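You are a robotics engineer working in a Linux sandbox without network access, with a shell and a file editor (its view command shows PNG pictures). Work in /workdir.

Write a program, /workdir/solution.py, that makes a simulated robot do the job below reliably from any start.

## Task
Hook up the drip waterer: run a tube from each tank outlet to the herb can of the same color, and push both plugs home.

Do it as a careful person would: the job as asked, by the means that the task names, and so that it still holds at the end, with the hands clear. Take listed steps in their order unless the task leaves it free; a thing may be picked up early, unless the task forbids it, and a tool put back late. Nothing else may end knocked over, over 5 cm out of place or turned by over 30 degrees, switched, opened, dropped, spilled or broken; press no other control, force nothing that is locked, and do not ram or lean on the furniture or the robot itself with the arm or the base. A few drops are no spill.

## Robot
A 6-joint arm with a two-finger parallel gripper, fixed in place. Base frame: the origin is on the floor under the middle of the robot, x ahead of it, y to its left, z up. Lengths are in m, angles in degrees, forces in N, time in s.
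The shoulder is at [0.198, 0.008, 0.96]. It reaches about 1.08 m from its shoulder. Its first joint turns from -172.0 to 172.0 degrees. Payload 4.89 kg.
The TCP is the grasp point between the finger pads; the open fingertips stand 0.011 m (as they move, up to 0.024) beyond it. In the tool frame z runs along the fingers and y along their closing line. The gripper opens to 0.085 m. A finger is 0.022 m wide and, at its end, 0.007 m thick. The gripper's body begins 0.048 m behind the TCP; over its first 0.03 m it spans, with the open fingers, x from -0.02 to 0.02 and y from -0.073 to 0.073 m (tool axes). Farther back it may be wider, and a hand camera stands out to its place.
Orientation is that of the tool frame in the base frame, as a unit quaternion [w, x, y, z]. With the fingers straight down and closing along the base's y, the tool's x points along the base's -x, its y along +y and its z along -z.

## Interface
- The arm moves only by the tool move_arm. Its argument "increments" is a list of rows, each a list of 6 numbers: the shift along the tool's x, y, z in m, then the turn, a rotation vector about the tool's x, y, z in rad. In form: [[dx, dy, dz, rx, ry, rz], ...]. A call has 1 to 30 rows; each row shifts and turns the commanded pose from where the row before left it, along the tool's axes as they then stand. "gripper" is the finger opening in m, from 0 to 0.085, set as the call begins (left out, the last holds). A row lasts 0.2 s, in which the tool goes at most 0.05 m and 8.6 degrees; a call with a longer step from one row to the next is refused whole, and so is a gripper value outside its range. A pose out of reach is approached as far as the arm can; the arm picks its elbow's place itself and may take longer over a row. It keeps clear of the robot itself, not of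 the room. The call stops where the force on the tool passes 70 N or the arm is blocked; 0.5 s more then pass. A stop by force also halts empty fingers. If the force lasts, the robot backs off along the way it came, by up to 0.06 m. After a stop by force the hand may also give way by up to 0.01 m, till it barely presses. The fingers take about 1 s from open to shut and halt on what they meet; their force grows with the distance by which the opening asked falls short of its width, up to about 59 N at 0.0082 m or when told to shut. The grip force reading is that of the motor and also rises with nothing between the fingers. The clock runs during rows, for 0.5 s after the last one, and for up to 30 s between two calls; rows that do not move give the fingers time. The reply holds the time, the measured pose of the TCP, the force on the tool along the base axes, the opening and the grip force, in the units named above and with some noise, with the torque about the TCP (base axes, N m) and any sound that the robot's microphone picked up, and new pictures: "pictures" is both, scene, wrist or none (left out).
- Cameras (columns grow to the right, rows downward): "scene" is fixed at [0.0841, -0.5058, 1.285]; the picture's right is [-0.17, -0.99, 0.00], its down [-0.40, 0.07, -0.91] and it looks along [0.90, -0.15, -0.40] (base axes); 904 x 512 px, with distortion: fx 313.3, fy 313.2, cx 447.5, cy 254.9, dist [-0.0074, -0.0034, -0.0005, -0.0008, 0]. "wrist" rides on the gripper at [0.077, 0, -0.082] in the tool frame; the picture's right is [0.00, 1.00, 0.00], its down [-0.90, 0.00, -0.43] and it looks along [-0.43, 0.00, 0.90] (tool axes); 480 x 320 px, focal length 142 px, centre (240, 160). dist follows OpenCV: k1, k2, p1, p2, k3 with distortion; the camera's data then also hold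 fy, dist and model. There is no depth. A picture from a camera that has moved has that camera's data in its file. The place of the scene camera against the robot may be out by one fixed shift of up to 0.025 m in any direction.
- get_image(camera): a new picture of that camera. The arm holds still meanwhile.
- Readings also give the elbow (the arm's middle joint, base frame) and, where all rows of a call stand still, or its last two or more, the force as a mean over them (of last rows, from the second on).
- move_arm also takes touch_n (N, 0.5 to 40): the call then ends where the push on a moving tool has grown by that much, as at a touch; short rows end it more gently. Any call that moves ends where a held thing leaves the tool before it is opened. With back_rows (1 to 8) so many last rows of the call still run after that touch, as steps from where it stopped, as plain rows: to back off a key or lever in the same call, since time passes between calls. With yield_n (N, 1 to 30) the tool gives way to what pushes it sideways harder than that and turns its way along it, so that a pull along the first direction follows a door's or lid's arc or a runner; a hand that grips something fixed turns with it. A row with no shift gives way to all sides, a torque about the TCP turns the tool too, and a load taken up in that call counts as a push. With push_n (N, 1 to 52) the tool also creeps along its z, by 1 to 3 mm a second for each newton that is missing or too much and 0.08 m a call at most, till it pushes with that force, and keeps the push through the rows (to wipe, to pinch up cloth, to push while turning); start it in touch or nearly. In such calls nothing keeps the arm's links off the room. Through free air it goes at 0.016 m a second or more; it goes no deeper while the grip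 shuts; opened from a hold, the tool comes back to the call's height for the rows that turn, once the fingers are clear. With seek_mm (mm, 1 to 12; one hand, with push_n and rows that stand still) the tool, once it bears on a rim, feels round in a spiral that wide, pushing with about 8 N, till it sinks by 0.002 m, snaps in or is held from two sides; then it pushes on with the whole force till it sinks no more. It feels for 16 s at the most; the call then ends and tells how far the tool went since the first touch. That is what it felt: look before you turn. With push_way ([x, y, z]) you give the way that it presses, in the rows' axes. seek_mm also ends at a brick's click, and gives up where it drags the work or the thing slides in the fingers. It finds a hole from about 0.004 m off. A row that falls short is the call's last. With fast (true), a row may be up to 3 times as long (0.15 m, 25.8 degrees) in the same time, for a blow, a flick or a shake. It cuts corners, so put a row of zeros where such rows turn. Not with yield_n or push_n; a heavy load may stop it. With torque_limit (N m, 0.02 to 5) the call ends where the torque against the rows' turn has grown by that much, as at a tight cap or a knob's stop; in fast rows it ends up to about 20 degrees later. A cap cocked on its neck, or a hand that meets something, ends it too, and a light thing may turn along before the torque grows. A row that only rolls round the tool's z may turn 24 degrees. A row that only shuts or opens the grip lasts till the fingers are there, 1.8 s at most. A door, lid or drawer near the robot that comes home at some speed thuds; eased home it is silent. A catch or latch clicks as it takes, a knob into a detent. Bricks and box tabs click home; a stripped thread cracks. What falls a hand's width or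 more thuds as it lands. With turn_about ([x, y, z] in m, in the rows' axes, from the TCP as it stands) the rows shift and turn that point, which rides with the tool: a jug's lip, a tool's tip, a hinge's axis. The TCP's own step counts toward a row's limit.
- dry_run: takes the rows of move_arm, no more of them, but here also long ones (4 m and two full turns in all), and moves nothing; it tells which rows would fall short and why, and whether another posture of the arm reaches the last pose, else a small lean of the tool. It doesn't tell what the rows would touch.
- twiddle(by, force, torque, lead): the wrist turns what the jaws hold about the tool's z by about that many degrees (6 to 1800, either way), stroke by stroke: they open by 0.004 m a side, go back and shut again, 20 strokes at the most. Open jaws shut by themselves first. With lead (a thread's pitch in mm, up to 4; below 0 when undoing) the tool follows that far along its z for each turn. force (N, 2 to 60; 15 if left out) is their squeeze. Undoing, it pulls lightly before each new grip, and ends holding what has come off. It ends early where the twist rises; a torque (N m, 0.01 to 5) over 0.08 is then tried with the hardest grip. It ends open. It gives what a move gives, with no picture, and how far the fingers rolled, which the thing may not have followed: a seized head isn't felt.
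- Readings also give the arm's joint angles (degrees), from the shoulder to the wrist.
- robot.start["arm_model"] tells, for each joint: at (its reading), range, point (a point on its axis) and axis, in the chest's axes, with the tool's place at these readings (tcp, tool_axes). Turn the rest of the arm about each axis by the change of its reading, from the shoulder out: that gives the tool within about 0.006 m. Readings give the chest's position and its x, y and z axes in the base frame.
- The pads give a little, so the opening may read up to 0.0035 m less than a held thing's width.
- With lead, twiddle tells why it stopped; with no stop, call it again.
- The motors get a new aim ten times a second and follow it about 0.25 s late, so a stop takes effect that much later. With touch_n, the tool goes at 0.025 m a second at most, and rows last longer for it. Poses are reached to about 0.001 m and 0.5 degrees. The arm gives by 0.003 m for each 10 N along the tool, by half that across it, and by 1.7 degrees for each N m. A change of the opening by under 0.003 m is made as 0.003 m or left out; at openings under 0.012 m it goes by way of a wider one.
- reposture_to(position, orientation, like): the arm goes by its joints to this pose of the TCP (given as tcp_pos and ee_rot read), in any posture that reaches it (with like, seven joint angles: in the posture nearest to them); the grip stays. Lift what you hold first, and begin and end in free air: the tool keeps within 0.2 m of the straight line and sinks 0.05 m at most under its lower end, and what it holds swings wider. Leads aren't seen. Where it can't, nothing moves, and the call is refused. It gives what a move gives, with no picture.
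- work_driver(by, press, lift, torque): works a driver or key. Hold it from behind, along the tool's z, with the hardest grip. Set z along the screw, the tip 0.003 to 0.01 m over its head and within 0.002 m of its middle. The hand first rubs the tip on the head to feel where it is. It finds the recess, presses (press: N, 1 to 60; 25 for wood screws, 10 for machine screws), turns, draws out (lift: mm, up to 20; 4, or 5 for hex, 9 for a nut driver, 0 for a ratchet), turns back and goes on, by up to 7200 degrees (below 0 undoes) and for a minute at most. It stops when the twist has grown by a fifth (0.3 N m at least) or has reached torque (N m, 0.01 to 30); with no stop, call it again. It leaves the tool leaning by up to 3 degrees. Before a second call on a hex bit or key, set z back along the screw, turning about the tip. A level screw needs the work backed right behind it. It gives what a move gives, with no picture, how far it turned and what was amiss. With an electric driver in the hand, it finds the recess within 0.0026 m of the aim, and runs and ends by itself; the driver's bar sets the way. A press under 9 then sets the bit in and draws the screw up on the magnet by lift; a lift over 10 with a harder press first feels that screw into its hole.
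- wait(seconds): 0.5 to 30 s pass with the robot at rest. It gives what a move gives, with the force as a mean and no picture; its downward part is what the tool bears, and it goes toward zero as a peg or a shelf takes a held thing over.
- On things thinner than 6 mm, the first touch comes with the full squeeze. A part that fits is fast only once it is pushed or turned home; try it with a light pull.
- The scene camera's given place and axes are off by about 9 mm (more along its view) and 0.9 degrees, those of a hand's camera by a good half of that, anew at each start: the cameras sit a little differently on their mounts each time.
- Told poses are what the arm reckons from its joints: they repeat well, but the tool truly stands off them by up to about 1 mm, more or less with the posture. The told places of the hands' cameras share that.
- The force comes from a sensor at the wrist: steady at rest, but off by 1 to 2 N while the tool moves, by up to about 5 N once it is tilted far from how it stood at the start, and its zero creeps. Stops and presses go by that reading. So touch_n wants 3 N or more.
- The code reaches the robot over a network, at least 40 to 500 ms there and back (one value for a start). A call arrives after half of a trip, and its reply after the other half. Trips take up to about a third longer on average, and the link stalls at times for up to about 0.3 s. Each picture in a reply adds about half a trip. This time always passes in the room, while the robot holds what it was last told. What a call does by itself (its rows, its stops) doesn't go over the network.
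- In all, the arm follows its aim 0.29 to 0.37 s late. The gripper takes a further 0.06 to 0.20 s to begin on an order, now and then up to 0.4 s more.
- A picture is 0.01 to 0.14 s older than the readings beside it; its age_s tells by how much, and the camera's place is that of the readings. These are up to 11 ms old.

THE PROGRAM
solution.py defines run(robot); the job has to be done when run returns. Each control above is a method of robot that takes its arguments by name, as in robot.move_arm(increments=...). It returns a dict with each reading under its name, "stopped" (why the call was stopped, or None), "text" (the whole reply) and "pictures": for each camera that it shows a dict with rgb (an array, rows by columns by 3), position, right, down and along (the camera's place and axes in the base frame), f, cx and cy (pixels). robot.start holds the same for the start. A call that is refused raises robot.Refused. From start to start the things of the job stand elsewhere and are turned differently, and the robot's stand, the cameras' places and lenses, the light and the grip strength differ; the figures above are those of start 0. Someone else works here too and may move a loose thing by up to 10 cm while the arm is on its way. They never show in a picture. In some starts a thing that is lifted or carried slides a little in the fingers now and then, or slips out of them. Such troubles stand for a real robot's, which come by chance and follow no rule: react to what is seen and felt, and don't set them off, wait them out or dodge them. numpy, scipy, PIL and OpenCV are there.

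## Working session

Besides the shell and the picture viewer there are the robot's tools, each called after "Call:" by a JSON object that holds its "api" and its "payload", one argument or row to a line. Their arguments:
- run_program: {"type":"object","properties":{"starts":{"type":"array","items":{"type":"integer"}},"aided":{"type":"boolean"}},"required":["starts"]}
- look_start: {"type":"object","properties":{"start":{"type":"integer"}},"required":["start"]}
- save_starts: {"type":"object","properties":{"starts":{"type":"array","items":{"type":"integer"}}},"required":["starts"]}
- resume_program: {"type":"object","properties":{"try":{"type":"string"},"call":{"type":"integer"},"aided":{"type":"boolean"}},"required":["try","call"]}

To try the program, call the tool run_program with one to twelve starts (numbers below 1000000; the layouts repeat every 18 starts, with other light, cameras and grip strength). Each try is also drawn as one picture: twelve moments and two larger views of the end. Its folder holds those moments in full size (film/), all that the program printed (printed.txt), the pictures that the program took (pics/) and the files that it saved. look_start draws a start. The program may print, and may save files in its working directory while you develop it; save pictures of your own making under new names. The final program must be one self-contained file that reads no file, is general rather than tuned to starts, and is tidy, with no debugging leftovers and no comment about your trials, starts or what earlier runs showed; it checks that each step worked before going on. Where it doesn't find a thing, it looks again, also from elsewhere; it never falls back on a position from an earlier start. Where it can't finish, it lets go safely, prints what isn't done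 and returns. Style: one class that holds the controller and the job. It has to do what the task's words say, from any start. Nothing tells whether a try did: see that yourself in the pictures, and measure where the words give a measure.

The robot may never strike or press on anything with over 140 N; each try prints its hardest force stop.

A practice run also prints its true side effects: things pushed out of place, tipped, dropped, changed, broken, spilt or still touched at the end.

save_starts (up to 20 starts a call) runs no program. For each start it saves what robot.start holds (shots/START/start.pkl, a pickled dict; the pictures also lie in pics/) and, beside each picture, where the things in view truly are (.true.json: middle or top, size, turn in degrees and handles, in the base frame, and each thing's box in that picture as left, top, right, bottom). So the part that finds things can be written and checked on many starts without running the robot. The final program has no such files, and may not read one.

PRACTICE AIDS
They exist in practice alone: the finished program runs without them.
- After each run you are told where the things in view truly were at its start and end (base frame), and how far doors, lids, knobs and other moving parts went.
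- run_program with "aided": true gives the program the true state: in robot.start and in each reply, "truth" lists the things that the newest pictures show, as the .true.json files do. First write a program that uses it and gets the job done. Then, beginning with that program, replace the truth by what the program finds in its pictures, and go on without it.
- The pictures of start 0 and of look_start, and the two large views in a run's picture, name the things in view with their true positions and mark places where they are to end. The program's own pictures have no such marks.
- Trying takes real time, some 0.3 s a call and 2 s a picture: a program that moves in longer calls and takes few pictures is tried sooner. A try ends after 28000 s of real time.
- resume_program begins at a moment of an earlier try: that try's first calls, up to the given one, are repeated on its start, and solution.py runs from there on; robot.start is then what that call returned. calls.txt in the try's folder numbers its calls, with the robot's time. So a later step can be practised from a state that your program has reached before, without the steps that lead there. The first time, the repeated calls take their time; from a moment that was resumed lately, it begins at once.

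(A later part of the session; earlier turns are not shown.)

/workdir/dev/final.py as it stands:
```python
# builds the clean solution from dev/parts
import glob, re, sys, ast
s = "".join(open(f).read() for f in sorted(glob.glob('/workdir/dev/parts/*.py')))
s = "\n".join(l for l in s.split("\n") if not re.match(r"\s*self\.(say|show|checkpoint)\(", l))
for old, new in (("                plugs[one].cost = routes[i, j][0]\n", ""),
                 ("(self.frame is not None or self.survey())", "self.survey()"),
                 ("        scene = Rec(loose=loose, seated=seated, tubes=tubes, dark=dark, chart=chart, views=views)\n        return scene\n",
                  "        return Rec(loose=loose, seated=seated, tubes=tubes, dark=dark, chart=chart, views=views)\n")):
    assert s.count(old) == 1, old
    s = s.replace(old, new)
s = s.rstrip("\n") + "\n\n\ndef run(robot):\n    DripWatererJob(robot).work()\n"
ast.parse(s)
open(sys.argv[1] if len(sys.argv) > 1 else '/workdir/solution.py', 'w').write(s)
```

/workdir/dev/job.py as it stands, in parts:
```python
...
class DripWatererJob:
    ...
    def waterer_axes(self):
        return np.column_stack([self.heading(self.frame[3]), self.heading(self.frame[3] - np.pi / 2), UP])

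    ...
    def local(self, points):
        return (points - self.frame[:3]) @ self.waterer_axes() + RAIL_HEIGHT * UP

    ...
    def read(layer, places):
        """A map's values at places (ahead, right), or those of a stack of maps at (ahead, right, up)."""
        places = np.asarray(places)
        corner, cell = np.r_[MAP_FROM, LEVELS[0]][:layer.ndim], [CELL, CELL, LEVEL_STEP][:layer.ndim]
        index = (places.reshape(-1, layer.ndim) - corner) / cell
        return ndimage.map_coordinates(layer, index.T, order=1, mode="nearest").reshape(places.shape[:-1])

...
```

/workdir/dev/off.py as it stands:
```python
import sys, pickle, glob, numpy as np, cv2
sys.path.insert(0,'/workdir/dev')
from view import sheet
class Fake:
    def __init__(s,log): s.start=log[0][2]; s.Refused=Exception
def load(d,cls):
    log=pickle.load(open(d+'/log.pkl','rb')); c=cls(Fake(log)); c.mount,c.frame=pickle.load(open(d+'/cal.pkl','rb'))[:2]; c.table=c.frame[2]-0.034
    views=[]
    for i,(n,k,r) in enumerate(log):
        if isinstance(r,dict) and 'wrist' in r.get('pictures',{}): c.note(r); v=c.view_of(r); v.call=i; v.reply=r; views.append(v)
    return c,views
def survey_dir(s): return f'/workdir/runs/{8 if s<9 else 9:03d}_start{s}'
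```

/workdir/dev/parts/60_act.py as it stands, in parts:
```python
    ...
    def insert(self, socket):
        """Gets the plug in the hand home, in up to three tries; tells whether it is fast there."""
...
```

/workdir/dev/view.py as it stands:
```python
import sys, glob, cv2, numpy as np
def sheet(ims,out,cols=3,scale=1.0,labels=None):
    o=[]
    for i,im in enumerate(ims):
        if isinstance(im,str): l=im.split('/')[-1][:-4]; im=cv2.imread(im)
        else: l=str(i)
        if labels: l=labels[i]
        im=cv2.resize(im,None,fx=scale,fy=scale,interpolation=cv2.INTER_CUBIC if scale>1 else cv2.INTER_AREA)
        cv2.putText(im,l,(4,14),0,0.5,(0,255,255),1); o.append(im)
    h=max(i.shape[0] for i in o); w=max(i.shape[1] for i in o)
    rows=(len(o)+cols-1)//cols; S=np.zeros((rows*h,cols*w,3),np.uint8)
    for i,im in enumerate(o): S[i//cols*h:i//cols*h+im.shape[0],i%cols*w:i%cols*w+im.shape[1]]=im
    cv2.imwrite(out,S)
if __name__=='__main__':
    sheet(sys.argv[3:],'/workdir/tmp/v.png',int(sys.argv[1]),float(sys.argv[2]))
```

View /workdir/tmp/v.png

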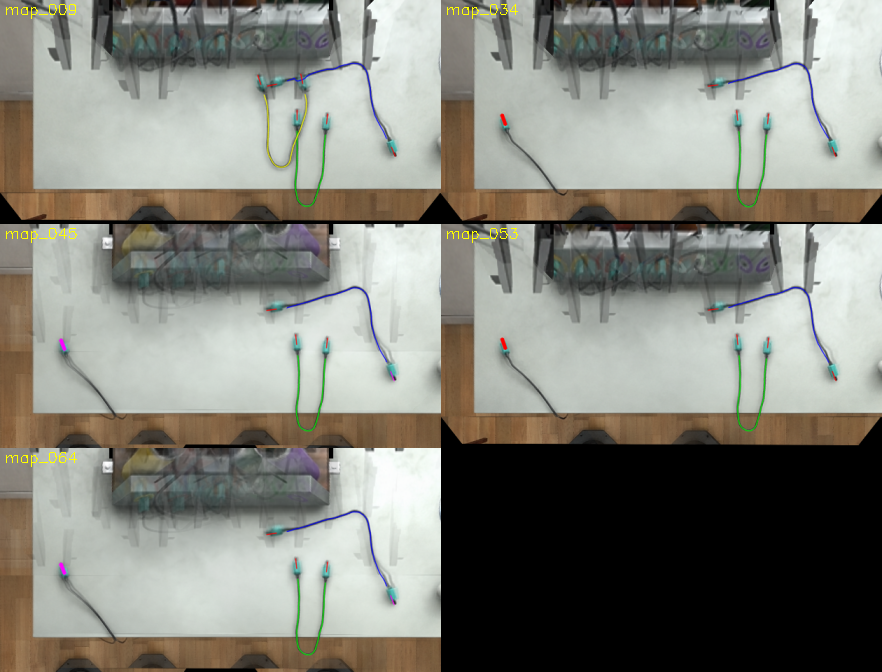

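```bash
cd /workdir; for r in $(ls runs | cut -c1-3 | sort -u); do n=$(ls -d runs/${r}_*/out.txt 2>/dev/null | wc -l); [ $n -gt 3 ] && echo $r n=$n pulls=$(cat runs/${r}_*/out.txt | grep -c '\] PULL') lanes=$(cat runs/${r}_*/out.txt | grep -c '\] lane') unplug=$(cat runs/${r}_*/out.txt | grep -c '\] unplug'); done; cat > tmp/curl.py <<'E'
import sys,re,glob; sys.path.insert(0,'/workdir/dev')
from off import *; from job import *
for d in sorted(glob.glob('runs/052_*')+glob.glob('runs/053_*')):
    log=pickle.load(open(d+'/log.pkl','rb')); j=DripWatererJob(Fake(log)); j.mount,j.frame=pickle.load(open(d+'/cal.pkl','rb'))[:2]
    lines=open(d+'/out.txt').read().splitlines()
    def tubes(r):
        T=r.get('truth',[]); out=[]
        for i,t in enumerate(T[:-2]):
            if t['name']=='drip tube' and T[i+1]['name']==T[i+2]['name']=='tube plug':
                out.append((j.local(np.array(t['centre'])),[j.local(np.array(T[i+x]['centre'])) for x in (1,2)],j.local(np.array(t['corners']))))
        return out
    for k,l in enumerate(lines):
        m=re.match(r'\[(\d+)\] lane \[(.*?)\] \[(.*?)\]',l)
        if not m: continue
        n=int(m[1]); a=np.array(m[2].split(),float); b=np.array(m[3].split(),float)
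        # the grip
        g=max(i for i in range(n) if log[i][1].get('gripper')==0.0)
        pic=max(i for i in range(g) if log[i][2].get('pictures'))
        r=log[g][2]; w,x,y,z=r['ee_rot']; ax=Rotation.from_quat([x,y,z,w]).as_matrix()
        pos=j.local(np.array(r['tcp_pos'])+ax[:,2]*0.018); left=(ax[:,1]@j.waterer_axes())[:2]
        ts=tubes(log[pic][2])
        if not ts: continue
        t=min(ts,key=lambda t:min(np.linalg.norm(p-pos) for p in t[1]))
        other=max(t[1],key=lambda p:np.linalg.norm(p-pos))
        s0=(other-pos)[:2]@left
        o=min(i for i in range(n,len(log)) if log[i][1].get('gripper',0)>0)
        r=log[o][2]; w,x,y,z=r['ee_rot']; ax=Rotation.from_quat([x,y,z,w]).as_matrix(); left2=(ax[:,1]@j.waterer_axes())[:2]
        best=None
        for i in range(o,min(o+14,len(log))):
            if log[i][2].get('pictures'):
                for t in tubes(log[i][2]):
                    e=min(np.linalg.norm(p[:2]-b) for p in t[1])
                    if best is None or e<best[0]-1e-3: best=(e,t)
        if best is None: continue
        t=best[1]; P=sorted(t[1],key=lambda p:np.linalg.norm(p[:2]-b))
        print(d[5:],n,'gap',log[g][2]['finger_gap'],'curl toward ahead %.2f'%(s0*left2[0]),'end',b,'held',np.round(P[0]-np.r_[b,0],2),'free',np.round(P[1]-np.r_[b,0],2),'front %.2f'%t[2][:,0].min())
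E
python3 tmp/curl.py
```

```text
008 n=9 pulls=0 lanes=0 unplug=0
009 n=9 pulls=0 lanes=0 unplug=0
010 n=6 pulls=0 lanes=0 unplug=0
011 n=12 pulls=0 lanes=0 unplug=0
015 n=4 pulls=0 lanes=0 unplug=5
016 n=9 pulls=0 lanes=0 unplug=0
019 n=6 pulls=0 lanes=0 unplug=0
021 n=6 pulls=4 lanes=0 unplug=0
022 n=4 pulls=5 lanes=5 unplug=0
025 n=12 pulls=10 lanes=12 unplug=2
029 n=12 pulls=0 lanes=0 unplug=0
030 n=6 pulls=0 lanes=24 unplug=0
031 n=8 pulls=6 lanes=10 unplug=6
033 n=4 pulls=0 lanes=0 unplug=0
034 n=4 pulls=0 lanes=58 unplug=0
035 n=4 pulls=1 lanes=69 unplug=0
045 n=12 pulls=0 lanes=0 unplug=0
052 n=12 pulls=11 lanes=42 unplug=2
053 n=10 pulls=9 lanes=34 unplug=22
052_start2000 276 gap 0.0147 curl toward ahead -0.04 end [-0.14  0.3 ] held [-0.   -0.    0.01] free [ 0.04 -0.34  0.01] front -0.14
052_start2000 512 gap 0.0027 curl toward ahead -0.03 end [-0.14   0.346] held [ 0.02 -0.03  0.01] free [-0.13 -0.08 -0.2 ] front -0.30
052_start2000 570 gap 0.0147 curl toward ahead 0.02 end [-0.14  0.38] held [-0.   -0.    0.01] free [ 0.1  -0.26  0.01] front -0.20
052_start2000 660 gap 0.0147 curl toward ahead 0.22 end [-0.14  0.34] held [0.   0.   0.01] free [ 0.12 -0.21  0.01] front -0.21
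052_start2001 215 gap 0.0029 curl toward ahead -0.04 end [-0.14  -0.306] held [ 0.   -0.03  0.01] free [0.09 0.04 0.01] front -0.20
052_start2001 356 gap 0.0148 curl toward ahead 0.08 end [-0.14 -0.34] held [0.02 0.11 0.01] free [-0.15  0.13 -0.2 ] front -0.31
052_start2001 411 gap 0.0148 curl toward ahead 0.06 end [-0.14 -0.34] held [0.05 0.1  0.01] free [0.06 0.31 0.01] front -0.12
052_start2001 448 gap 0.0148 curl toward ahead 0.12 end [-0.14 -0.34] held [0.   0.   0.01] free [0.12 0.32 0.01] front -0.15
052_start2001 583 gap 0.0148 curl toward ahead 0.22 end [-0.14 -0.34] held [0.   0.   0.01] free [0.08 0.33 0.01] front -0.15
052_start2002 263 gap 0.0149 curl toward ahead -0.04 end [-0.14 -0.34] held [-0.    0.01  0.01] free [-0.07  0.35  0.01] front -0.21
052_start2002 408 gap 0.0033 curl toward ahead 0.00 end [-0.14  -0.302] held [ 0.02 -0.03  0.01] free [0.13 0.1  0.01] front -0.18
052_start2002 612 gap 0.0149 curl toward ahead -0.15 end [-0.14 -0.34] held [0.13 0.15 0.03] free [0.23 0.27 0.16] front -0.06
052_start2002 697 gap 0.0036 curl toward ahead 0.03 end [-0.14  -0.274] held [-0.05 -0.03  0.01] free [-0.14  0.05 -0.22] front -0.32
052_start2002 752 gap 0.0149 curl toward ahead 0.00 end [-0.14 -0.34] held [0.   0.   0.01] free [0.12 0.09 0.01] front -0.20
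052_start2003 229 gap 0.0148 curl toward ahead -0.04 end [-0.1  -0.34] held [-0.   -0.    0.01] free [-0.17  0.24  0.01] front -0.25
052_start2003 426 gap 0.0148 curl toward ahead -0.03 end [-0.14 -0.28] held [0.13 0.09 0.03] free [0.23 0.22 0.16] front -0.08
052_start2004 242 gap 0.0147 curl toward ahead 0.04 end [-0.14 -0.34] held [ 0.   -0.    0.01] free [0.12 0.29 0.01] front -0.14
052_start2004 412 gap 0.0147 curl toward ahead 0.23 end [-0.14  0.38] held [ 0.23 -0.19  0.16] free [ 0.13 -0.32  0.03] front -0.06
052_start2004 553 gap 0.0147 curl toward ahead -0.22 end [-0.14 -0.34] held [0.13 0.21 0.03] free [0.23 0.15 0.16] front -0.09
052_start2005 224 gap 0.0032 curl toward ahead 0.03 end [-0.14 -0.29] held [ 0.   -0.05  0.01] free [-0.09  0.06  0.01] front -0.21
052_start2005 421 gap 0.0027 curl toward ahead -0.16 end [-0.14  -0.282] held [0.13 0.09 0.03] free [0.23 0.22 0.16] front -0.09
052_start2005 509 gap 0.0149 curl toward ahead 0.31 end [-0.14 -0.34] held [0.13 0.15 0.03] free [0.23 0.28 0.16] front -0.09
052_start2006 219 gap 0.0148 curl toward ahead -0.04 end [-0.14 -0.32] held [-0.01  0.03  0.15] free [-0.15  0.02 -0.15] front -0.29
052_start2006 377 gap 0.0029 curl toward ahead -0.02 end [-0.14  -0.302] held [ 0.02 -0.03  0.01] free [0.12 0.23 0.01] front -0.19
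052_start2006 481 gap 0.0148 curl toward ahead 0.22 end [-0.14 -0.34] held [0.   0.   0.01] free [0.12 0.3  0.01] front -0.14
052_start2007 231 gap 0.0148 curl toward ahead 0.16 end [-0.14 -0.32] held [-0.   -0.    0.01] free [-0.09  0.31  0.01] front -0.23
052_start2007 431 gap 0.0032 curl toward ahead 0.02 end [-0.14  -0.302] held [ 0.02 -0.02  0.01] free [0.06 0.26 0.01] front -0.15
052_start2007 516 gap 0.0148 curl toward ahead 0.24 end [-0.14 -0.34] held [-0.   -0.    0.01] free [0.1  0.32 0.01] front -0.15
052_start2008 320 gap 0.0036 curl toward ahead -0.09 end [-0.14   0.342] held [-0.03 -0.02  0.01] free [-0.15 -0.09 -0.21] front -0.32
052_start2008 356 gap 0.0148 curl toward ahead 0.05 end [-0.14  0.38] held [ 0.   -0.    0.01] free [ 0.04 -0.02  0.01] front -0.18
052_start2008 438 gap 0.0148 curl toward ahead -0.05 end [-0.14  0.38] held [-0.   -0.    0.01] free [ 0.11 -0.15  0.01] front -0.19
052_start2008 671 gap 0.0148 curl toward ahead 0.16 end [-0.14  0.38] held [-0.    0.    0.01] free [ 0.12 -0.2   0.01] front -0.15
052_start2009 237 gap 0.0031 curl toward ahead 0.04 end [-0.14  -0.282] held [-0.02 -0.05  0.01] free [-0.04  0.25  0.01] front -0.17
052_start2009 401 gap 0.0148 curl toward ahead -0.01 end [-0.14 -0.34] held [0.13 0.15 0.03] free [0.23 0.28 0.16] front -0.08
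052_start2009 536 gap 0.0148 curl toward ahead 0.01 end [-0.14 -0.34] held [0.13 0.15 0.03] free [0.23 0.28 0.16] front -0.08
052_start2010 301 gap 0.0019 curl toward ahead 0.13 end [-0.14   0.262] held [ 0.08 -0.16  0.01] free [ 0.08 -0.18  0.01] front -0.24
052_start2010 498 gap 0.0032 curl toward ahead -0.02 end [-0.14   0.342] held [-0.02  0.02  0.01] free [ 0.   -0.31  0.01] front -0.15
052_start2010 711 gap 0.0147 curl toward ahead -0.01 end [-0.14  0.36] held [-0.   -0.    0.01] free [ 0.1  -0.27  0.01] front -0.16
052_start2011 226 gap 0.0149 curl toward ahead -0.04 end [-0.12 -0.34] held [-0.04 -0.    0.01] free [-0.17  0.1  -0.2 ] front -0.30
052_start2011 279 gap 0.0149 curl toward ahead 0.05 end [-0.12 -0.34] held [-0.    0.    0.01] free [-0.08  0.33  0.01] front -0.18
052_start2011 667 gap 0.0149 curl toward ahead 0.06 end [-0.14  0.24] held [ 0.13 -0.11  0.03] free [ 0.23 -0.24  0.16] front -0.08
052_start2011 737 gap 0.0143 curl toward ahead 0.28 end [-0.14  0.24] held [ 0.13 -0.11  0.03] free [ 0.23 -0.24  0.16] front -0.08
053_start2012 458 gap 0.0148 curl toward ahead -0.01 end [-0.14  0.34] held [ 0.   -0.    0.01] free [ 0.08 -0.04  0.01] front -0.21
053_start2012 569 gap 0.0148 curl toward ahead 0.08 end [-0.14  0.34] held [0.   0.   0.01] free [ 0.12 -0.28  0.01] front -0.14
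053_start2012 725 gap 0.0148 curl toward ahead 0.18 end [-0.14  0.3 ] held [0.   0.   0.01] free [ 0.12 -0.23  0.01] front -0.20
053_start2012 853 gap 0.0033 curl toward ahead -0.02 end [-0.14   0.322] held [0.01 0.01 0.01] free [-0.13 -0.07 -0.2 ] front -0.30
053_start2012 910 gap 0.0148 curl toward ahead -0.01 end [-0.14  0.34] held [ 0.   -0.    0.01] free [ 0.08 -0.25  0.01] front -0.23
053_start2013 225 gap 0.0149 curl toward ahead -0.04 end [-0.1   0.38] held [ 0.08 -0.27  0.01] free [ 0.08 -0.31  0.01] front -0.20
053_start2013 400 gap 0.0149 curl toward ahead 0.09 end [-0.14 -0.34] held [0.08 0.19 0.01] free [0.11 0.22 0.01] front -0.20
053_start2013 652 gap 0.0036 curl toward ahead 0.01 end [-0.14  -0.278] held [-0.01 -0.06  0.01] free [-0.12  0.11  0.01] front -0.24
053_start2014 196 gap 0.0147 curl toward ahead -0.12 end [-0.14 -0.34] held [0.   0.   0.01] free [-0.02  0.33  0.01] front -0.16
053_start2014 369 gap 0.0147 curl toward ahead 0.26 end [-0.1   0.38] held [ 0.04 -0.28  0.01] free [ 0.07 -0.32  0.01] front -0.20
053_start2015 390 gap 0.0147 curl toward ahead -0.04 end [-0.14  0.38] held [0.   0.   0.01] free [-0.02 -0.34  0.01] front -0.15
053_start2015 661 gap 0.0147 curl toward ahead 0.10 end [-0.14 -0.34] held [-0.    0.    0.01] free [0.01 0.32 0.01] front -0.15
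053_start2015 750 gap 0.0033 curl toward ahead -0.02 end [-0.14   0.302] held [-0.01  0.02  0.01] free [0.06 0.   0.01] front -0.14
053_start2016 176 gap 0.0147 curl toward ahead -0.01 end [-0.08  0.38] held [-0.   -0.    0.01] free [-0.03 -0.33  0.01] front -0.10
053_start2016 394 gap 0.0032 curl toward ahead 0.22 end [-0.14  -0.302] held [0.13 0.11 0.03] free [0.23 0.24 0.16] front -0.06
053_start2016 761 gap 0.0032 curl toward ahead -0.03 end [-0.14  -0.298] held [ 0.02 -0.03  0.01] free [0.12 0.14 0.01] front -0.21
053_start2017 196 gap 0.0148 curl toward ahead -0.11 end [-0.14 -0.34] held [-0.01  0.03  0.01] free [0.01 0.36 0.01] front -0.14
053_start2017 354 gap 0.0148 curl toward ahead 0.35 end [-0.1   0.38] held [ 0.19 -0.32  0.16] free [ 0.09 -0.44  0.03] front -0.06
053_start2017 616 gap 0.0148 curl toward ahead 0.08 end [-0.14 -0.34] held [-0.01  0.06  0.01] free [-0.14  0.1  -0.21] front -0.32
053_start2017 670 gap 0.0148 curl toward ahead 0.04 end [-0.14 -0.34] held [-0.02  0.01  0.01] free [-0.14  0.1  -0.21] front -0.31
053_start2017 705 gap 0.0148 curl toward ahead 0.03 end [-0.14 -0.34] held [0.   0.   0.01] free [0.07 0.04 0.01] front -0.20
053_start2020 205 gap 0.0148 curl toward ahead -0.02 end [-0.08  0.38] held [-0.01 -0.    0.01] free [-0.01 -0.33  0.01] front -0.08
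053_start2020 231 gap 0.0148 curl toward ahead -0.05 end [-0.08  0.38] held [-0.01  0.01  0.01] free [ 0.05 -0.28  0.01] front -0.08
053_start2020 287 gap 0.0148 curl toward ahead -0.07 end [-0.08  0.38] held [-0.    0.    0.01] free [ 0.05 -0.29  0.01] front -0.08
053_start2020 324 gap 0.0148 curl toward ahead -0.02 end [-0.08  0.38] held [-0.12 -0.01  0.01] free [ 0.03 -0.27  0.01] front -0.18
053_start2020 561 gap 0.0148 curl toward ahead 0.16 end [-0.14 -0.34] held [0.13 0.15 0.03] free [0.23 0.28 0.16] front -0.07
053_start2026 399 gap 0.0145 curl toward ahead 0.07 end [-0.14  0.38] held [-0.    0.    0.01] free [ 0.12 -0.28  0.01] front -0.14
053_start2026 531 gap 0.0147 curl toward ahead -0.14 end [-0.14 -0.34] held [-0.14 -0.01 -0.73] free [-0.25  0.06 -0.73] front -0.45
053_start2027 204 gap 0.0148 curl toward ahead -0.12 end [-0.14 -0.34] held [ 0.   -0.    0.01] free [-0.13  0.16  0.01] front -0.25
053_start2027 385 gap 0.0148 curl toward ahead 0.33 end [-0.14  0.14] held [ 0.13 -0.14  0.03] free [ 0.23 -0.27  0.16] front -0.08
053_start2027 590 gap 0.0032 curl toward ahead 0.01 end [-0.14  -0.278] held [ 0.02 -0.06  0.01] free [0.05 0.21 0.01] front -0.23
053_start2028 352 gap 0.0032 curl toward ahead 0.16 end [-0.14   0.334] held [ 0.08 -0.23  0.01] free [ 0.07 -0.28  0.01] front -0.24
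053_start2028 407 gap 0.0149 curl toward ahead 0.29 end [-0.14  0.38] held [ 0.13 -0.26  0.03] free [ 0.23 -0.38  0.16] front -0.05
053_start2028 650 gap 0.0032 curl toward ahead -0.04 end [-0.14   0.306] held [ 0.1  -0.08  0.01] free [ 0.11 -0.1   0.01] front -0.21
```

```bash
cd /workdir; python3 dev/final.py; cp solution.py keep/final_v10.py; cp -r dev/parts keep/parts_v10; wc -l solution.py; awk 'length>120' solution.py | wc -l; grep -n -E 'say\(|pickle|open\(|traceback|checkpoint|imwrite|truth' solution.py; python3 -m pyflakes solution.py 2>&1 | head; diff keep/final_v9.py solution.py; md5sum solution.py
```

```text
1771 solution.py
0
python3.13: No module named pyflakes
44a45
> EMPTY_GAP = 0.0008
713a715,723
>     @staticmethod
>     def course_to(history, n, i):
>         """The places that a followed tube runs through, from its plug to state i of step n."""
>         places = []
>         for state, parents in history[n::-1]:
>             places.append(state[i, :3])
>             i = parents[i]
>         return np.array(places[::-1])
> 
723,729d732
<         def course(history, n, i):
<             places = []
<             for state, parents in history[n::-1]:
<                 places.append(state[i, :3])
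<                 i = parents[i]
<             return np.array(places)
< 
740c743,744
<                     way = np.concatenate([course(history, *names[found[k]])[::-1], course(other, half - 1, k)[1:]])
---
>                     way = np.concatenate([self.course_to(history, *names[found[k]]),
>                                           self.course_to(other, half - 1, k)[-2::-1]])
742c746
<         stubs = [course(history, half - 10, 0)[::-1] for history in histories]
---
>         stubs = [self.course_to(history, half - 10, 0) for history in histories]
851c855
<         return Rec(loose=loose, seated=seated, tubes=tubes, dark=dark, views=views)
---
>         return Rec(loose=loose, seated=seated, tubes=tubes, dark=dark, chart=chart, views=views)
1021c1025
<         risk += 150 * (plug.up - PLUG_RADIUS)
---
>         risk += 150 * (plug.up - PLUG_RADIUS) + 12 * (self.from_edge(plug.at) < 0)
1154a1159,1184
>     def plan_overhang(self, scene):
>         """Where to take the tube being hooked up if it runs out toward the table's edge: as far out as it is seen."""
>         history = self.follow(scene.chart, scene.seated)
>         course = self.course_to(history, len(history) - 1, 0)
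>         reach, way = len(course) * STRIDE, course[-1] - course[-7]
>         tip = course[-1] + (TUBE_LENGTH + 2 * PLUG_HALF - reach) * way / np.linalg.norm(way)
>         if self.from_edge(tip) > 0.01:
>             return Rec(risk=np.inf)
>         course[:, HEIGHT] = np.maximum(course[:, HEIGHT] - 0.008, TUBE_RADIUS)
>         return self.plan_hold(scene, Rec(course=course, tube=scene.seated.tube), reach, reach, flips=[False])
> 
>     def plan_haul(self, scene, hold):
>         """The hand's poses as it lifts an overhanging end and swings it into the aisle, to the side with more room."""
>         tubes = [tube for tube in scene.tubes if tube is not scene.seated.tube]
>         options = []
>         for side in (-1, 1):
>             way = [np.r_[ahead, scene.seated.at[RIGHT] + side * aside, up, -side * rad(turn), 0, 0]
>                    for ahead, aside, up, turn in ((-0.19, 0.02, 0.11, 15), (-0.17, 0.08, 0.09, 75),
>                                                   (-0.17, 0.11, 0.04, 110))]
>             for pose in way:
>                 pose[TURN] = np.clip(pose[TURN], *self.turn_range(pose))
>             at = way[-1][:2] - (TUBE_LENGTH + 2 * PLUG_HALF - hold.behind) * self.unit(way[-1][TURN])
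>             cost = self.bed_cost(at, side * np.pi / 2, scene.loose, tubes) + 10 * abs(at[RIGHT])
>             options.append(Rec(cost=cost, way=[self.within_reach(pose) for pose in way]))
>         return min(options, key=lambda option: option.cost).way
> 
1198c1228,1231
<         """How to take one of these plugs, or its tube close behind it, whichever way it lies."""
---
>         """How to take one of these plugs, or its tube close behind it, whichever way it lies.
> 
>         A tube that lies under another would carry that one along, so it has to wait as long as there is other work.
>         """
1202c1235,1236
<             hold.risk += 2
---
>             covered = 8 * bool(plug.tube.lies_under)
>             hold.risk += 2 + covered
1204a1239
>             risk += covered
1301a1337,1341
>     def set_down(self, pose):
>         """Leaves a plug on the table. The fingers open wide, or its tube may turn it and wedge it between them."""
>         self.lower_to(pose)
>         self.let_go(0.055 if self.clearance(self.pose, 0.055) > 0.004 else 0.032)
> 
1336c1376
<                 if 0.002 < self.gap < 0.0075:
---
>                 if EMPTY_GAP < self.gap < 0.0075:
1469c1509
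<         if self.shut and self.gap > 0.002:
---
>         if self.shut and self.gap > EMPTY_GAP:
1474,1475c1514
<             self.lower_to(pose)
<             self.let_go(0.026)
---
>             self.set_down(pose)
1506a1546
>         self.travel(self.changed(self.pose, up=self.pose[HEIGHT] + HOVER), step=0.01, touch_n=7)
1509,1510d1548
<         else:
<             self.travel(self.changed(self.pose, up=self.pose[HEIGHT] + HOVER), step=0.01, touch_n=7)
1535a1574,1580
>     def haul_in(self, scene, hold):
>         """Brings the end of the tube being hooked up, which hangs over the table's edge, back onto the table."""
>         if self.take_tube(hold):
>             self.travel(*self.plan_haul(scene, hold), step=0.006, touch_n=7)
>             self.lower_to(self.changed(self.pose, up=PLUG_RADIUS + 0.004))
>             self.let_go(hold.opening)
> 
1564c1609
<                    for ahead, up in ((-0.17, 0.11), (-0.21, 0.25), (-0.23, 0.47)) if up > self.pose[HEIGHT] - 0.03]
---
>                    for ahead, up in ((-0.17, 0.11), (-0.18, 0.25), (-0.15, 0.47)) if up > self.pose[HEIGHT] - 0.03]
1566c1611
<             if self.gap < 0.002:
---
>             if self.gap < EMPTY_GAP:
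1574c1619
<             self.travel(self.changed(self.pose, up=self.pose[HEIGHT] - 0.04))
---
>             self.travel(self.changed(self.pose, up=max(self.pose[HEIGHT] - 0.04, start[HEIGHT])))
1577,1578c1622
<         self.lower_to(self.changed(self.pose, up=PLUG_RADIUS + 0.001))
<         self.let_go(0.026)
---
>         self.set_down(self.changed(self.pose, up=PLUG_RADIUS + 0.001))
1615a1660,1662
>         if plug is None and self.in_vain < 3 and (hold := self.plan_overhang(scene)).risk < 9:
>             self.haul_in(scene, hold)
>             return
984ed7924e55079be82359e8f265c0b4  solution.py
```

Call:
{"api": "run_program", "payload": {
  "starts": [1038,1039,1040,1041,1042,1043,1044,1045,1046,1047,1048,1049],
  "aided": false
}}

```text
start 1038: the program ran to its end; ended at 1668 s after 610 calls; force stops 0; side effects: none; picture: runs/055_start1038/film.png
truly, at the start (base frame, m): drip tube middle [0.284, 0.442, 0.744]; tube plug middle [0.37, 0.511, 0.747], turned -61.0 degrees; tube plug middle [0.393, 0.451, 0.748], turned -75.0 degrees; drip tube middle [0.381, 0.458, 0.743]; tube plug middle [0.452, 0.534, 0.747], turned -58.0 degrees; tube plug middle [0.486, 0.499, 0.747], turned -59.0 degrees; drip tube middle [0.484, 0.353, 0.746]; tube plug middle [0.526, 0.451, 0.747], turned 160.0 degrees; tube plug middle [0.545, 0.433, 0.749], turned 135.0 degrees; drip tube middle [0.51, 0.353, 0.749]; tube plug middle [0.595, 0.406, 0.748], turned 131.0 degrees; tube plug middle [0.614, 0.375, 0.747], turned 95.0 degrees; drip tube middle [0.61, 0.187, 0.743]; tube plug middle [0.657, 0.282, 0.747], turned -37.0 degrees; tube plug middle [0.689, 0.261, 0.747], turned -38.0 degrees; drip tube middle [0.594, 0.122, 0.745]
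truly, at the end (base frame, m): drip tube middle [0.649, 0.33, 0.839]; tube plug middle [0.77, 0.39, 0.898], turned -46.0 degrees; tube plug middle [0.608, 0.408, 0.774], turned -44.0 degrees; drip tube middle [0.574, 0.428, 0.829]; tube plug middle [0.634, 0.525, 0.898], turned -45.0 degrees; tube plug middle [0.654, 0.364, 0.774], turned -45.0 degrees; drip tube middle [0.736, 0.239, 0.85]; tube plug middle [0.699, 0.318, 0.774], turned 136.0 degrees; tube plug middle [0.86, 0.299, 0.898], turned 134.0 degrees; drip tube middle [0.704, 0.332, 0.834]; tube plug middle [0.725, 0.435, 0.898], turned 135.0 degrees; tube plug middle [0.744, 0.274, 0.774], turned 135.0 degrees; drip tube middle [0.558, 0.413, 0.831]; tube plug middle [0.518, 0.5, 0.774], turned -44.0 degrees; tube plug middle [0.679, 0.48, 0.898], turned -46.0 degrees; drip tube middle [0.513, 0.481, 0.846]
All tubes are hooked up.

start 1039: the program ran to its end; ended at 1450 s after 567 calls; force stops 0; side effects: none; picture: runs/055_start1039/film.png
truly, at the start (base frame, m): drip tube middle [0.142, 0.361, 0.743]; tube plug middle [0.094, 0.457, 0.747], turned 16.0 degrees; tube plug middle [0.132, 0.468, 0.747], turned 16.0 degrees; drip tube middle [0.144, 0.492, 0.743]; tube plug middle [0.073, 0.576, 0.747], turned 13.0 degrees; tube plug middle [0.112, 0.585, 0.747], turned 13.0 degrees; drip tube middle [0.237, 0.578, 0.743]; tube plug middle [0.145, 0.634, 0.747], turned 48.0 degrees; tube plug middle [0.172, 0.664, 0.747], turned 48.0 degrees; drip tube middle [0.34, 0.582, 0.743]; tube plug middle [0.26, 0.654, 0.747], turned 38.0 degrees; tube plug middle [0.292, 0.678, 0.747], turned 38.0 degrees; drip tube middle [0.438, 0.68, 0.743]; tube plug middle [0.334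, 0.706, 0.747], turned 66.0 degrees; tube plug middle [0.35, 0.742, 0.747], turned 66.0 degrees; drip tube middle [0.355, 0.71, 0.744]
truly, at the end (base frame, m): drip tube middle [0.077, 0.575, 0.837]; tube plug middle [-0.005, 0.659, 0.898], turned 45.0 degrees; tube plug middle [0.111, 0.634, 0.774], turned 44.0 degrees; drip tube middle [0.227, 0.733, 0.827]; tube plug middle [0.157, 0.68, 0.774], turned 46.0 degrees; drip tube middle [0.139, 0.645, 0.834]; tube plug middle [0.04, 0.705, 0.898], turned 45.0 degrees; tube plug middle [0.202, 0.725, 0.774], turned 45.0 degrees; drip tube middle [0.153, 0.629, 0.831]; tube plug middle [0.066, 0.589, 0.774], turned 45.0 degrees; tube plug middle [0.086, 0.75, 0.898], turned 44.0 degrees; drip tube middle [0.321, 0.793, 0.841]; tube plug middle [0.221, 0.886, 0.898], turned 45.0 degrees; tube plug middle [0.337, 0.86, 0.774], turned 45.0 degrees; drip tube middle [0.26, 0.747, 0.85]; tube plug middle [0.292, 0.815, 0.774], turned 44.0 degrees
All tubes are hooked up.

start 1040: the program ran to its end; ended at 1750 s after 588 calls; force stops 0; side effects: none; picture: runs/055_start1040/film.png
truly, at the start (base frame, m): drip tube middle [0.732, -0.471, 0.743]; tube plug middle [0.787, -0.56, 0.747], turned -162.0 degrees; tube plug middle [0.751, -0.579, 0.747], turned -161.0 degrees; drip tube middle [0.667, -0.44, 0.744]; tube plug middle [0.682, -0.543, 0.747], turned 179.0 degrees; tube plug middle [0.661, -0.547, 0.747], turned -175.0 degrees; drip tube middle [0.531, -0.37, 0.745]; tube plug middle [0.577, -0.467, 0.747], turned -170.0 degrees; tube plug middle [0.526, -0.48, 0.747], turned -170.0 degrees; drip tube middle [0.5, -0.363, 0.745]; tube plug middle [0.464, -0.464, 0.748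], turned 148.0 degrees; tube plug middle [0.431, -0.444, 0.747], turned 150.0 degrees; drip tube middle [0.351, -0.357, 0.743]; tube plug middle [0.386, -0.459, 0.747], turned -172.0 degrees; tube plug middle [0.346, -0.465, 0.747], turned -172.0 degrees; drip tube middle [0.154, -0.516, 0.743]
truly, at the end (base frame, m): drip tube middle [0.556, -0.541, 0.843]; tube plug middle [0.509, -0.67, 0.898], turned 179.0 degrees; tube plug middle [0.637, -0.57, 0.774], turned -180.0 degrees; drip tube middle [0.636, -0.552, 0.839]; tube plug middle [0.637, -0.67, 0.898], turned 180.0 degrees; tube plug middle [0.573, -0.57, 0.774], turned 180.0 degrees; drip tube middle [0.54, -0.552, 0.847]; tube plug middle [0.573, -0.67, 0.898], turned 180.0 degrees; tube plug middle [0.445, -0.57, 0.774], turned 180.0 degrees; drip tube middle [0.425, -0.553, 0.838]; tube plug middle [0.381, -0.67, 0.898], turned 180.0 degrees; tube plug middle [0.509, -0.57, 0.774], turned -179.0 degrees; drip tube middle [0.296, -0.543, 0.838]; tube plug middle [0.253, -0.67, 0.898], turned 180.0 degrees; tube plug middle [0.381, -0.57, 0.774], turned -179.0 degrees; drip tube middle [0.308, -0.548, 0.849]
All tubes are hooked up.

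start 1041: the program ran to its end; ended at 1955 s after 572 calls; force stops 0; side effects: none; picture: runs/055_start1041/film.png
truly, at the start (base frame, m): drip tube middle [0.48, 0.03, 0.743]; tube plug middle [0.585, 0.053, 0.747], turned -88.0 degrees; tube plug middle [0.586, 0.013, 0.747], turned -88.0 degrees; drip tube middle [0.599, -0.026, 0.743]; tube plug middle [0.695, 0.022, 0.747], turned -74.0 degrees; tube plug middle [0.706, -0.017, 0.747], turned -74.0 degrees; drip tube middle [0.542, -0.116, 0.743]; tube plug middle [0.641, -0.074, 0.747], turned -78.0 degrees; tube plug middle [0.649, -0.113, 0.747], turned -78.0 degrees; drip tube middle [0.597, -0.187, 0.743]; tube plug middle [0.701, -0.162, 0.747], turned -88.0 degrees; tube plug middle [0.703, -0.202, 0.747], turned -88.0 degrees; drip tube middle [0.573, -0.29, 0.743]; tube plug middle [0.678, -0.267, 0.747], turned -88.0 degrees; tube plug middle [0.679, -0.306, 0.747], turned -88.0 degrees; drip tube middle [0.567, -0.384, 0.743]
truly, at the end (base frame, m): drip tube middle [0.703, -0.011, 0.836]; tube plug middle [0.82, -0.013, 0.898], turned -90.0 degrees; tube plug middle [0.72, -0.077, 0.774], turned -90.0 degrees; drip tube middle [0.701, -0.225, 0.838]; tube plug middle [0.82, -0.269, 0.898], turned -91.0 degrees; tube plug middle [0.72, -0.141, 0.774], turned -89.0 degrees; drip tube middle [0.687, -0.104, 0.83]; tube plug middle [0.72, -0.013, 0.774], turned -89.0 degrees; drip tube middle [0.708, -0.105, 0.834]; tube plug middle [0.819, -0.077, 0.898], turned -90.0 degrees; tube plug middle [0.72, -0.205, 0.774], turned -90.0 degrees; drip tube middle [0.685, -0.335, 0.836]; tube plug middle [0.82, -0.333, 0.898], turned -90.0 degrees; tube plug middle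 [0.72, -0.397, 0.774], turned -90.0 degrees; drip tube middle [0.71, -0.37, 0.833]; tube plug middle [0.72, -0.269, 0.774], turned -89.0 degrees
All tubes are hooked up.

start 1042: the program ran to its end; ended at 1386 s after 518 calls; force stops 0; side effects: none; picture: runs/055_start1042/film.png
truly, at the start (base frame, m): drip tube middle [0.284, 0.628, 0.743]; tube plug middle [0.385, 0.663, 0.747], turned -82.0 degrees; tube plug middle [0.391, 0.623, 0.747], turned -82.0 degrees; drip tube middle [0.295, 0.43, 0.743]; tube plug middle [0.37, 0.507, 0.747], turned -55.0 degrees; tube plug middle [0.393, 0.474, 0.747], turned -55.0 degrees; drip tube middle [0.383, 0.433, 0.744]; tube plug middle [0.47, 0.499, 0.747], turned -68.0 degrees; tube plug middle [0.485, 0.462, 0.747], turned -68.0 degrees; drip tube middle [0.439, 0.331, 0.744]; tube plug middle [0.517, 0.4, 0.747], turned -58.0 degrees; tube plug middle [0.529, 0.388, 0.748], turned -51.0 degrees; drip tube middle [0.511, 0.339, 0.743]; tube plug middle [0.613, 0.385, 0.747], turned -75.0 degrees; tube plug middle [0.615, 0.336, 0.747], turned -76.0 degrees; drip tube middle [0.59, 0.2, 0.743]
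truly, at the end (base frame, m): drip tube middle [0.487, 0.492, 0.841]; tube plug middle [0.609, 0.551, 0.898], turned -45.0 degrees; tube plug middle [0.448, 0.57, 0.774], turned -44.0 degrees; drip tube middle [0.435, 0.559, 0.837]; tube plug middle [0.518, 0.641, 0.898], turned -45.0 degrees; tube plug middle [0.493, 0.525, 0.774], turned -46.0 degrees; drip tube middle [0.591, 0.417, 0.834]; tube plug middle [0.699, 0.46, 0.898], turned -46.0 degrees; tube plug middle [0.538, 0.48, 0.774], turned -44.0 degrees; drip tube middle [0.587, 0.384, 0.83]; tube plug middle [0.654, 0.505, 0.898], turned -45.0 degrees; tube plug middle [0.674, 0.344, 0.774], turned -46.0 degrees; drip tube middle [0.652, 0.315, 0.84]; tube plug middle [0.744, 0.415, 0.898], turned -45.0 degrees; tube plug middle [0.719, 0.299, 0.774], turned -45.0 degrees; drip tube middle [0.506, 0.47, 0.844]
All tubes are hooked up.

start 1043: the program ran to its end; ended at 1737 s after 538 calls; force stops 0; side effects: none; picture: runs/055_start1043/film.png
truly, at the start (base frame, m): drip tube middle [0.561, -0.236, 0.743]; tube plug middle [0.667, -0.251, 0.747], turned -109.0 degrees; tube plug middle [0.654, -0.289, 0.747], turned -109.0 degrees; drip tube middle [0.472, -0.281, 0.743]; tube plug middle [0.548, -0.357, 0.747], turned -146.0 degrees; tube plug middle [0.515, -0.38, 0.747], turned -146.0 degrees; drip tube middle [0.358, -0.31, 0.744]; tube plug middle [0.436, -0.381, 0.747], turned -142.0 degrees; tube plug middle [0.414, -0.401, 0.747], turned -140.0 degrees; drip tube middle [0.382, -0.377, 0.744]; tube plug middle [0.471, -0.438, 0.747], turned -134.0 degrees; tube plug middle [0.456, -0.448, 0.747], turned -123.0 degrees; drip tube middle [0.342, -0.426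, 0.745]; tube plug middle [0.395, -0.521, 0.747], turned -159.0 degrees; tube plug middle [0.36, -0.528, 0.747], turned -158.0 degrees; drip tube middle [0.167, -0.714, 0.743]
truly, at the end (base frame, m): drip tube middle [0.402, -0.508, 0.84]; tube plug middle [0.461, -0.628, 0.898], turned -135.0 degrees; tube plug middle [0.48, -0.467, 0.774], turned -134.0 degrees; drip tube middle [0.496, -0.433, 0.835]; tube plug middle [0.596, -0.492, 0.898], turned -135.0 degrees; tube plug middle [0.435, -0.512, 0.774], turned -135.0 degrees; drip tube middle [0.311, -0.597, 0.841]; tube plug middle [0.369, -0.719, 0.898], turned -133.0 degrees; tube plug middle [0.39, -0.558, 0.774], turned -134.0 degrees; drip tube middle [0.484, -0.416, 0.842]; tube plug middle [0.551, -0.537, 0.899], turned 44.0 degrees; tube plug middle [0.57, -0.377, 0.774], turned 46.0 degrees; drip tube middle [0.551, -0.385, 0.848]; tube plug middle [0.641, -0.447, 0.898], turned -135.0 degrees; tube plug middle [0.526, -0.422, 0.774], turned -136.0 degrees; drip tube middle [0.317, -0.603, 0.85]
All tubes are hooked up.

start 1044: the program ran to its end; ended at 1356 s after 491 calls; force stops 0; side effects: none; picture: runs/055_start1044/film.png
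truly, at the start (base frame, m): drip tube middle [0.51, 0.044, 0.743]; tube plug middle [0.615, 0.024, 0.747], turned -111.0 degrees; tube plug middle [0.601, -0.014, 0.747], turned -111.0 degrees; drip tube middle [0.534, -0.17, 0.743]; tube plug middle [0.626, -0.115, 0.747], turned -70.0 degrees; tube plug middle [0.64, -0.153, 0.747], turned -70.0 degrees; drip tube middle [0.466, -0.236, 0.743]; tube plug middle [0.569, -0.206, 0.747], turned -84.0 degrees; tube plug middle [0.573, -0.246, 0.747], turned -84.0 degrees; drip tube middle [0.555, -0.298, 0.745]; tube plug middle [0.642, -0.234, 0.747], turned -62.0 degrees; tube plug middle [0.658, -0.27, 0.747], turned -64.0 degrees; drip tube middle [0.549, -0.368, 0.744]; tube plug middle [0.652, -0.375, 0.747], turned -107.0 degrees; tube plug middle [0.65, -0.414, 0.747], turned -105.0 degrees; drip tube middle [0.449, -0.514, 0.743]
truly, at the end (base frame, m): drip tube middle [0.653, -0.193, 0.841]; tube plug middle [0.77, -0.241, 0.898], turned -91.0 degrees; tube plug middle [0.67, -0.113, 0.774], turned -89.0 degrees; drip tube middle [0.651, -0.113, 0.84]; tube plug middle [0.77, -0.113, 0.898], turned -90.0 degrees; tube plug middle [0.67, -0.177, 0.774], turned -90.0 degrees; drip tube middle [0.667, -0.346, 0.822]; tube plug middle [0.67, -0.241, 0.774], turned -89.0 degrees; tube plug middle [0.77, -0.369, 0.898], turned -90.0 degrees; drip tube middle [0.633, -0.439, 0.842]; tube plug middle [0.77, -0.433, 0.898], turned -89.0 degrees; tube plug middle [0.67, -0.497, 0.774], turned -91.0 degrees; drip tube middle [0.641, -0.224, 0.844]; tube plug middle [0.67, -0.305, 0.774], turned -91.0 degrees; tube plug middle [0.77, -0.177, 0.898], turned -90.0 degrees; drip tube middle [0.657, -0.47, 0.838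]
All tubes are hooked up.

start 1045: the program ran to its end; ended at 1330 s after 510 calls; force stops 0; side effects: none; picture: runs/055_start1045/film.png
truly, at the start (base frame, m): drip tube middle [0.377, -0.319, 0.744]; tube plug middle [0.435, -0.407, 0.748], turned -157.0 degrees; tube plug middle [0.407, -0.422, 0.747], turned -154.0 degrees; drip tube middle [0.442, -0.399, 0.743]; tube plug middle [0.521, -0.471, 0.747], turned -144.0 degrees; tube plug middle [0.49, -0.496, 0.747], turned -143.0 degrees; drip tube middle [0.227, -0.53, 0.743]; tube plug middle [0.333, -0.537, 0.747], turned -99.0 degrees; tube plug middle [0.326, -0.576, 0.747], turned -99.0 degrees; drip tube middle [0.147, -0.563, 0.746]; tube plug middle [0.253, -0.589, 0.747], turned 82.0 degrees; tube plug middle [0.237, -0.603, 0.749], turned 56.0 degrees; drip tube middle [0.109, -0.607, 0.743]; tube plug middle [0.211, -0.632, 0.747], turned -119.0 degrees; tube plug middle [0.191, -0.685, 0.747], turned -124.0 degrees; drip tube middle [0.046, -0.586, 0.744]
truly, at the end (base frame, m): drip tube middle [0.411, -0.505, 0.84]; tube plug middle [0.5, -0.589, 0.898], turned -135.0 degrees; tube plug middle [0.384, -0.563, 0.774], turned -135.0 degrees; drip tube middle [0.353, -0.556, 0.842]; tube plug middle [0.41, -0.679, 0.898], turned -136.0 degrees; tube plug middle [0.429, -0.518, 0.774], turned -134.0 degrees; drip tube middle [0.275, -0.657, 0.84]; tube plug middle [0.319, -0.77, 0.898], turned -136.0 degrees; tube plug middle [0.339, -0.609, 0.774], turned -134.0 degrees; drip tube middle [0.243, -0.666, 0.848]; tube plug middle [0.364, -0.724, 0.898], turned 45.0 degrees; tube plug middle [0.203, -0.744, 0.774], turned 44.0 degrees; drip tube middle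 [0.174, -0.722, 0.84]; tube plug middle [0.274, -0.815, 0.898], turned -136.0 degrees; tube plug middle [0.158, -0.789, 0.774], turned -135.0 degrees; drip tube middle [0.33, -0.576, 0.844]
All tubes are hooked up.

start 1046: the program ran to its end; ended at 1632 s after 541 calls; force stops 0; side effects: none; picture: runs/055_start1046/film.png
truly, at the start (base frame, m): drip tube middle [0.735, -0.123, 0.742]; tube plug middle [0.787, -0.217, 0.747], turned -162.0 degrees; tube plug middle [0.749, -0.229, 0.747], turned -162.0 degrees; drip tube middle [0.55, -0.234, 0.743]; tube plug middle [0.655, -0.254, 0.747], turned -111.0 degrees; tube plug middle [0.641, -0.291, 0.747], turned -111.0 degrees; drip tube middle [0.356, -0.27, 0.743]; tube plug middle [0.447, -0.326, 0.748], turned -132.0 degrees; tube plug middle [0.421, -0.356, 0.747], turned -132.0 degrees; drip tube middle [0.455, -0.324, 0.743]; tube plug middle [0.52, -0.41, 0.747], turned -153.0 degrees; tube plug middle [0.484, -0.428, 0.747], turned -153.0 degrees; drip tube middle [0.321, -0.401, 0.743]; tube plug middle [0.411, -0.459, 0.747], turned -134.0 degrees; tube plug middle [0.383, -0.488, 0.747], turned -134.0 degrees; drip tube middle [0.273, -0.501, 0.743]
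truly, at the end (base frame, m): drip tube middle [0.629, -0.292, 0.838]; tube plug middle [0.712, -0.377, 0.898], turned -135.0 degrees; tube plug middle [0.596, -0.351, 0.774], turned -136.0 degrees; drip tube middle [0.568, -0.362, 0.832]; tube plug middle [0.667, -0.422, 0.898], turned -135.0 degrees; tube plug middle [0.506, -0.442, 0.774], turned -135.0 degrees; drip tube middle [0.475, -0.436, 0.839]; tube plug middle [0.531, -0.557, 0.898], turned -136.0 degrees; tube plug middle [0.551, -0.396, 0.774], turned -134.0 degrees; drip tube middle [0.383, -0.526, 0.842]; tube plug middle [0.441, -0.648, 0.898], turned -135.0 degrees; tube plug middle [0.46, -0.487, 0.774], turned -134.0 degrees; drip tube middle [0.553, -0.347, 0.83]; tube plug middle [0.641, -0.306, 0.774], turned -134.0 degrees; tube plug middle [0.621, -0.467, 0.898], turned -134.0 degrees; drip tube middle [0.466, -0.471, 0.834]
All tubes are hooked up.

start 1047: the program ran to its end; ended at 1361 s after 491 calls; force stops 0; side effects: none; picture: runs/055_start1047/film.png
truly, at the start (base frame, m): drip tube middle [0.572, -0.274, 0.743]; tube plug middle [0.642, -0.356, 0.747], turned -150.0 degrees; tube plug middle [0.607, -0.376, 0.747], turned -150.0 degrees; drip tube middle [0.47, -0.283, 0.743]; tube plug middle [0.53, -0.372, 0.747], turned -156.0 degrees; tube plug middle [0.493, -0.388, 0.747], turned -157.0 degrees; drip tube middle [0.425, -0.414, 0.743]; tube plug middle [0.52, -0.464, 0.747], turned -128.0 degrees; tube plug middle [0.495, -0.496, 0.747], turned -128.0 degrees; drip tube middle [0.359, -0.457, 0.743]; tube plug middle [0.436, -0.532, 0.747], turned -145.0 degrees; tube plug middle [0.403, -0.555, 0.747], turned -145.0 degrees; drip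 tube middle [0.29, -0.493, 0.743]; tube plug middle [0.338, -0.588, 0.747], turned -164.0 degrees; tube plug middle [0.3, -0.599, 0.747], turned -164.0 degrees; drip tube middle [0.164, -0.605, 0.743]
truly, at the end (base frame, m): drip tube middle [0.493, -0.487, 0.84]; tube plug middle [0.551, -0.608, 0.898], turned -136.0 degrees; tube plug middle [0.57, -0.448, 0.774], turned -134.0 degrees; drip tube middle [0.555, -0.437, 0.842]; tube plug middle [0.641, -0.518, 0.898], turned -135.0 degrees; tube plug middle [0.525, -0.493, 0.774], turned -135.0 degrees; drip tube middle [0.416, -0.589, 0.836]; tube plug middle [0.46, -0.699, 0.898], turned -136.0 degrees; tube plug middle [0.48, -0.538, 0.774], turned -134.0 degrees; drip tube middle [0.316, -0.652, 0.839]; tube plug middle [0.415, -0.744, 0.898], turned -135.0 degrees; tube plug middle [0.299, -0.719, 0.774], turned -136.0 degrees; drip tube middle [0.472, -0.505, 0.843]; tube plug middle [0.434, -0.583, 0.774], turned -136.0 degrees; tube plug middle [0.596, -0.563, 0.898], turned -136.0 degrees; drip tube middle [0.31, -0.693, 0.832]
All tubes are hooked up.

start 1048: the program ran to its end; ended at 1651 s after 519 calls; force stops 0; side effects: none; picture: runs/055_start1048/film.png
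truly, at the start (base frame, m): drip tube middle [0.673, 0.21, 0.743]; tube plug middle [0.779, 0.196, 0.747], turned -108.0 degrees; tube plug middle [0.767, 0.158, 0.747], turned -108.0 degrees; drip tube middle [0.586, -0.007, 0.743]; tube plug middle [0.676, 0.051, 0.747], turned -68.0 degrees; tube plug middle [0.691, 0.014, 0.747], turned -68.0 degrees; drip tube middle [0.55, -0.111, 0.743]; tube plug middle [0.634, -0.044, 0.747], turned -63.0 degrees; tube plug middle [0.653, -0.08, 0.747], turned -63.0 degrees; drip tube middle [0.532, -0.196, 0.744]; tube plug middle [0.619, -0.134, 0.747], turned -64.0 degrees; tube plug middle [0.63, -0.157, 0.748], turned -58.0 degrees; drip tube middle [0.567, -0.221, 0.744]; tube plug middle [0.674, -0.218, 0.747], turned -99.0 degrees; tube plug middle [0.669, -0.254, 0.747], turned -98.0 degrees; drip tube middle [0.564, -0.349, 0.745]
truly, at the end (base frame, m): drip tube middle [0.702, -0.042, 0.842]; tube plug middle [0.82, -0.091, 0.898], turned -91.0 degrees; tube plug middle [0.72, 0.037, 0.774], turned -89.0 degrees; drip tube middle [0.703, 0.035, 0.84]; tube plug middle [0.82, 0.037, 0.898], turned -90.0 degrees; tube plug middle [0.72, -0.027, 0.774], turned -90.0 degrees; drip tube middle [0.709, -0.191, 0.834]; tube plug middle [0.72, -0.091, 0.774], turned -90.0 degrees; tube plug middle [0.82, -0.219, 0.898], turned -90.0 degrees; drip tube middle [0.684, -0.287, 0.84]; tube plug middle [0.82, -0.283, 0.898], turned -91.0 degrees; tube plug middle [0.72, -0.347, 0.774], turned -91.0 degrees; drip tube middle [0.693, -0.199, 0.847]; tube plug middle [0.82, -0.155, 0.898], turned 89.0 degrees; tube plug middle [0.72, -0.283, 0.774], turned 89.0 degrees; drip tube middle [0.695, -0.064, 0.828]
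All tubes are hooked up.

start 1049: the program ran to its end; ended at 1675 s after 524 calls; force stops 0; side effects: none; picture: runs/055_start1049/film.png
truly, at the start (base frame, m): drip tube middle [0.434, -0.285, 0.743]; tube plug middle [0.484, -0.38, 0.747], turned -163.0 degrees; tube plug middle [0.446, -0.392, 0.747], turned -163.0 degrees; drip tube middle [0.325, -0.366, 0.743]; tube plug middle [0.411, -0.43, 0.747], turned -137.0 degrees; tube plug middle [0.381, -0.458, 0.747], turned -137.0 degrees; drip tube middle [0.27, -0.397, 0.743]; tube plug middle [0.345, -0.482, 0.747], turned -149.0 degrees; tube plug middle [0.282, -0.504, 0.747], turned -159.0 degrees; drip tube middle [0.239, -0.505, 0.743]; tube plug middle [0.323, -0.571, 0.747], turned -138.0 degrees; tube plug middle [0.293, -0.599, 0.747], turned -140.0 degrees; drip tube middle [0.121, -0.53, 0.743]; tube plug middle [0.209, -0.591, 0.747], turned -136.0 degrees; tube plug middle [0.18, -0.619, 0.747], turned -136.0 degrees; drip tube middle [0.126, -0.633, 0.743]
truly, at the end (base frame, m): drip tube middle [0.387, -0.521, 0.842]; tube plug middle [0.445, -0.644, 0.898], turned -135.0 degrees; tube plug middle [0.465, -0.483, 0.774], turned -134.0 degrees; drip tube middle [0.296, -0.614, 0.839]; tube plug middle [0.354, -0.734, 0.898], turned -134.0 degrees; tube plug middle [0.374, -0.573, 0.774], turned -134.0 degrees; drip tube middle [0.393, -0.54, 0.828]; tube plug middle [0.49, -0.598, 0.898], turned -135.0 degrees; tube plug middle [0.329, -0.619, 0.774], turned -135.0 degrees; drip tube middle [0.22, -0.716, 0.835]; tube plug middle [0.264, -0.825, 0.898], turned -136.0 degrees; tube plug middle [0.284, -0.664, 0.774], turned -134.0 degrees; drip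 tube middle [0.448, -0.481, 0.845]; tube plug middle [0.42, -0.528, 0.774], turned -135.0 degrees; tube plug middle [0.535, -0.553, 0.898], turned -134.0 degrees; drip tube middle [0.275, -0.632, 0.843]
All tubes are hooked up.
```

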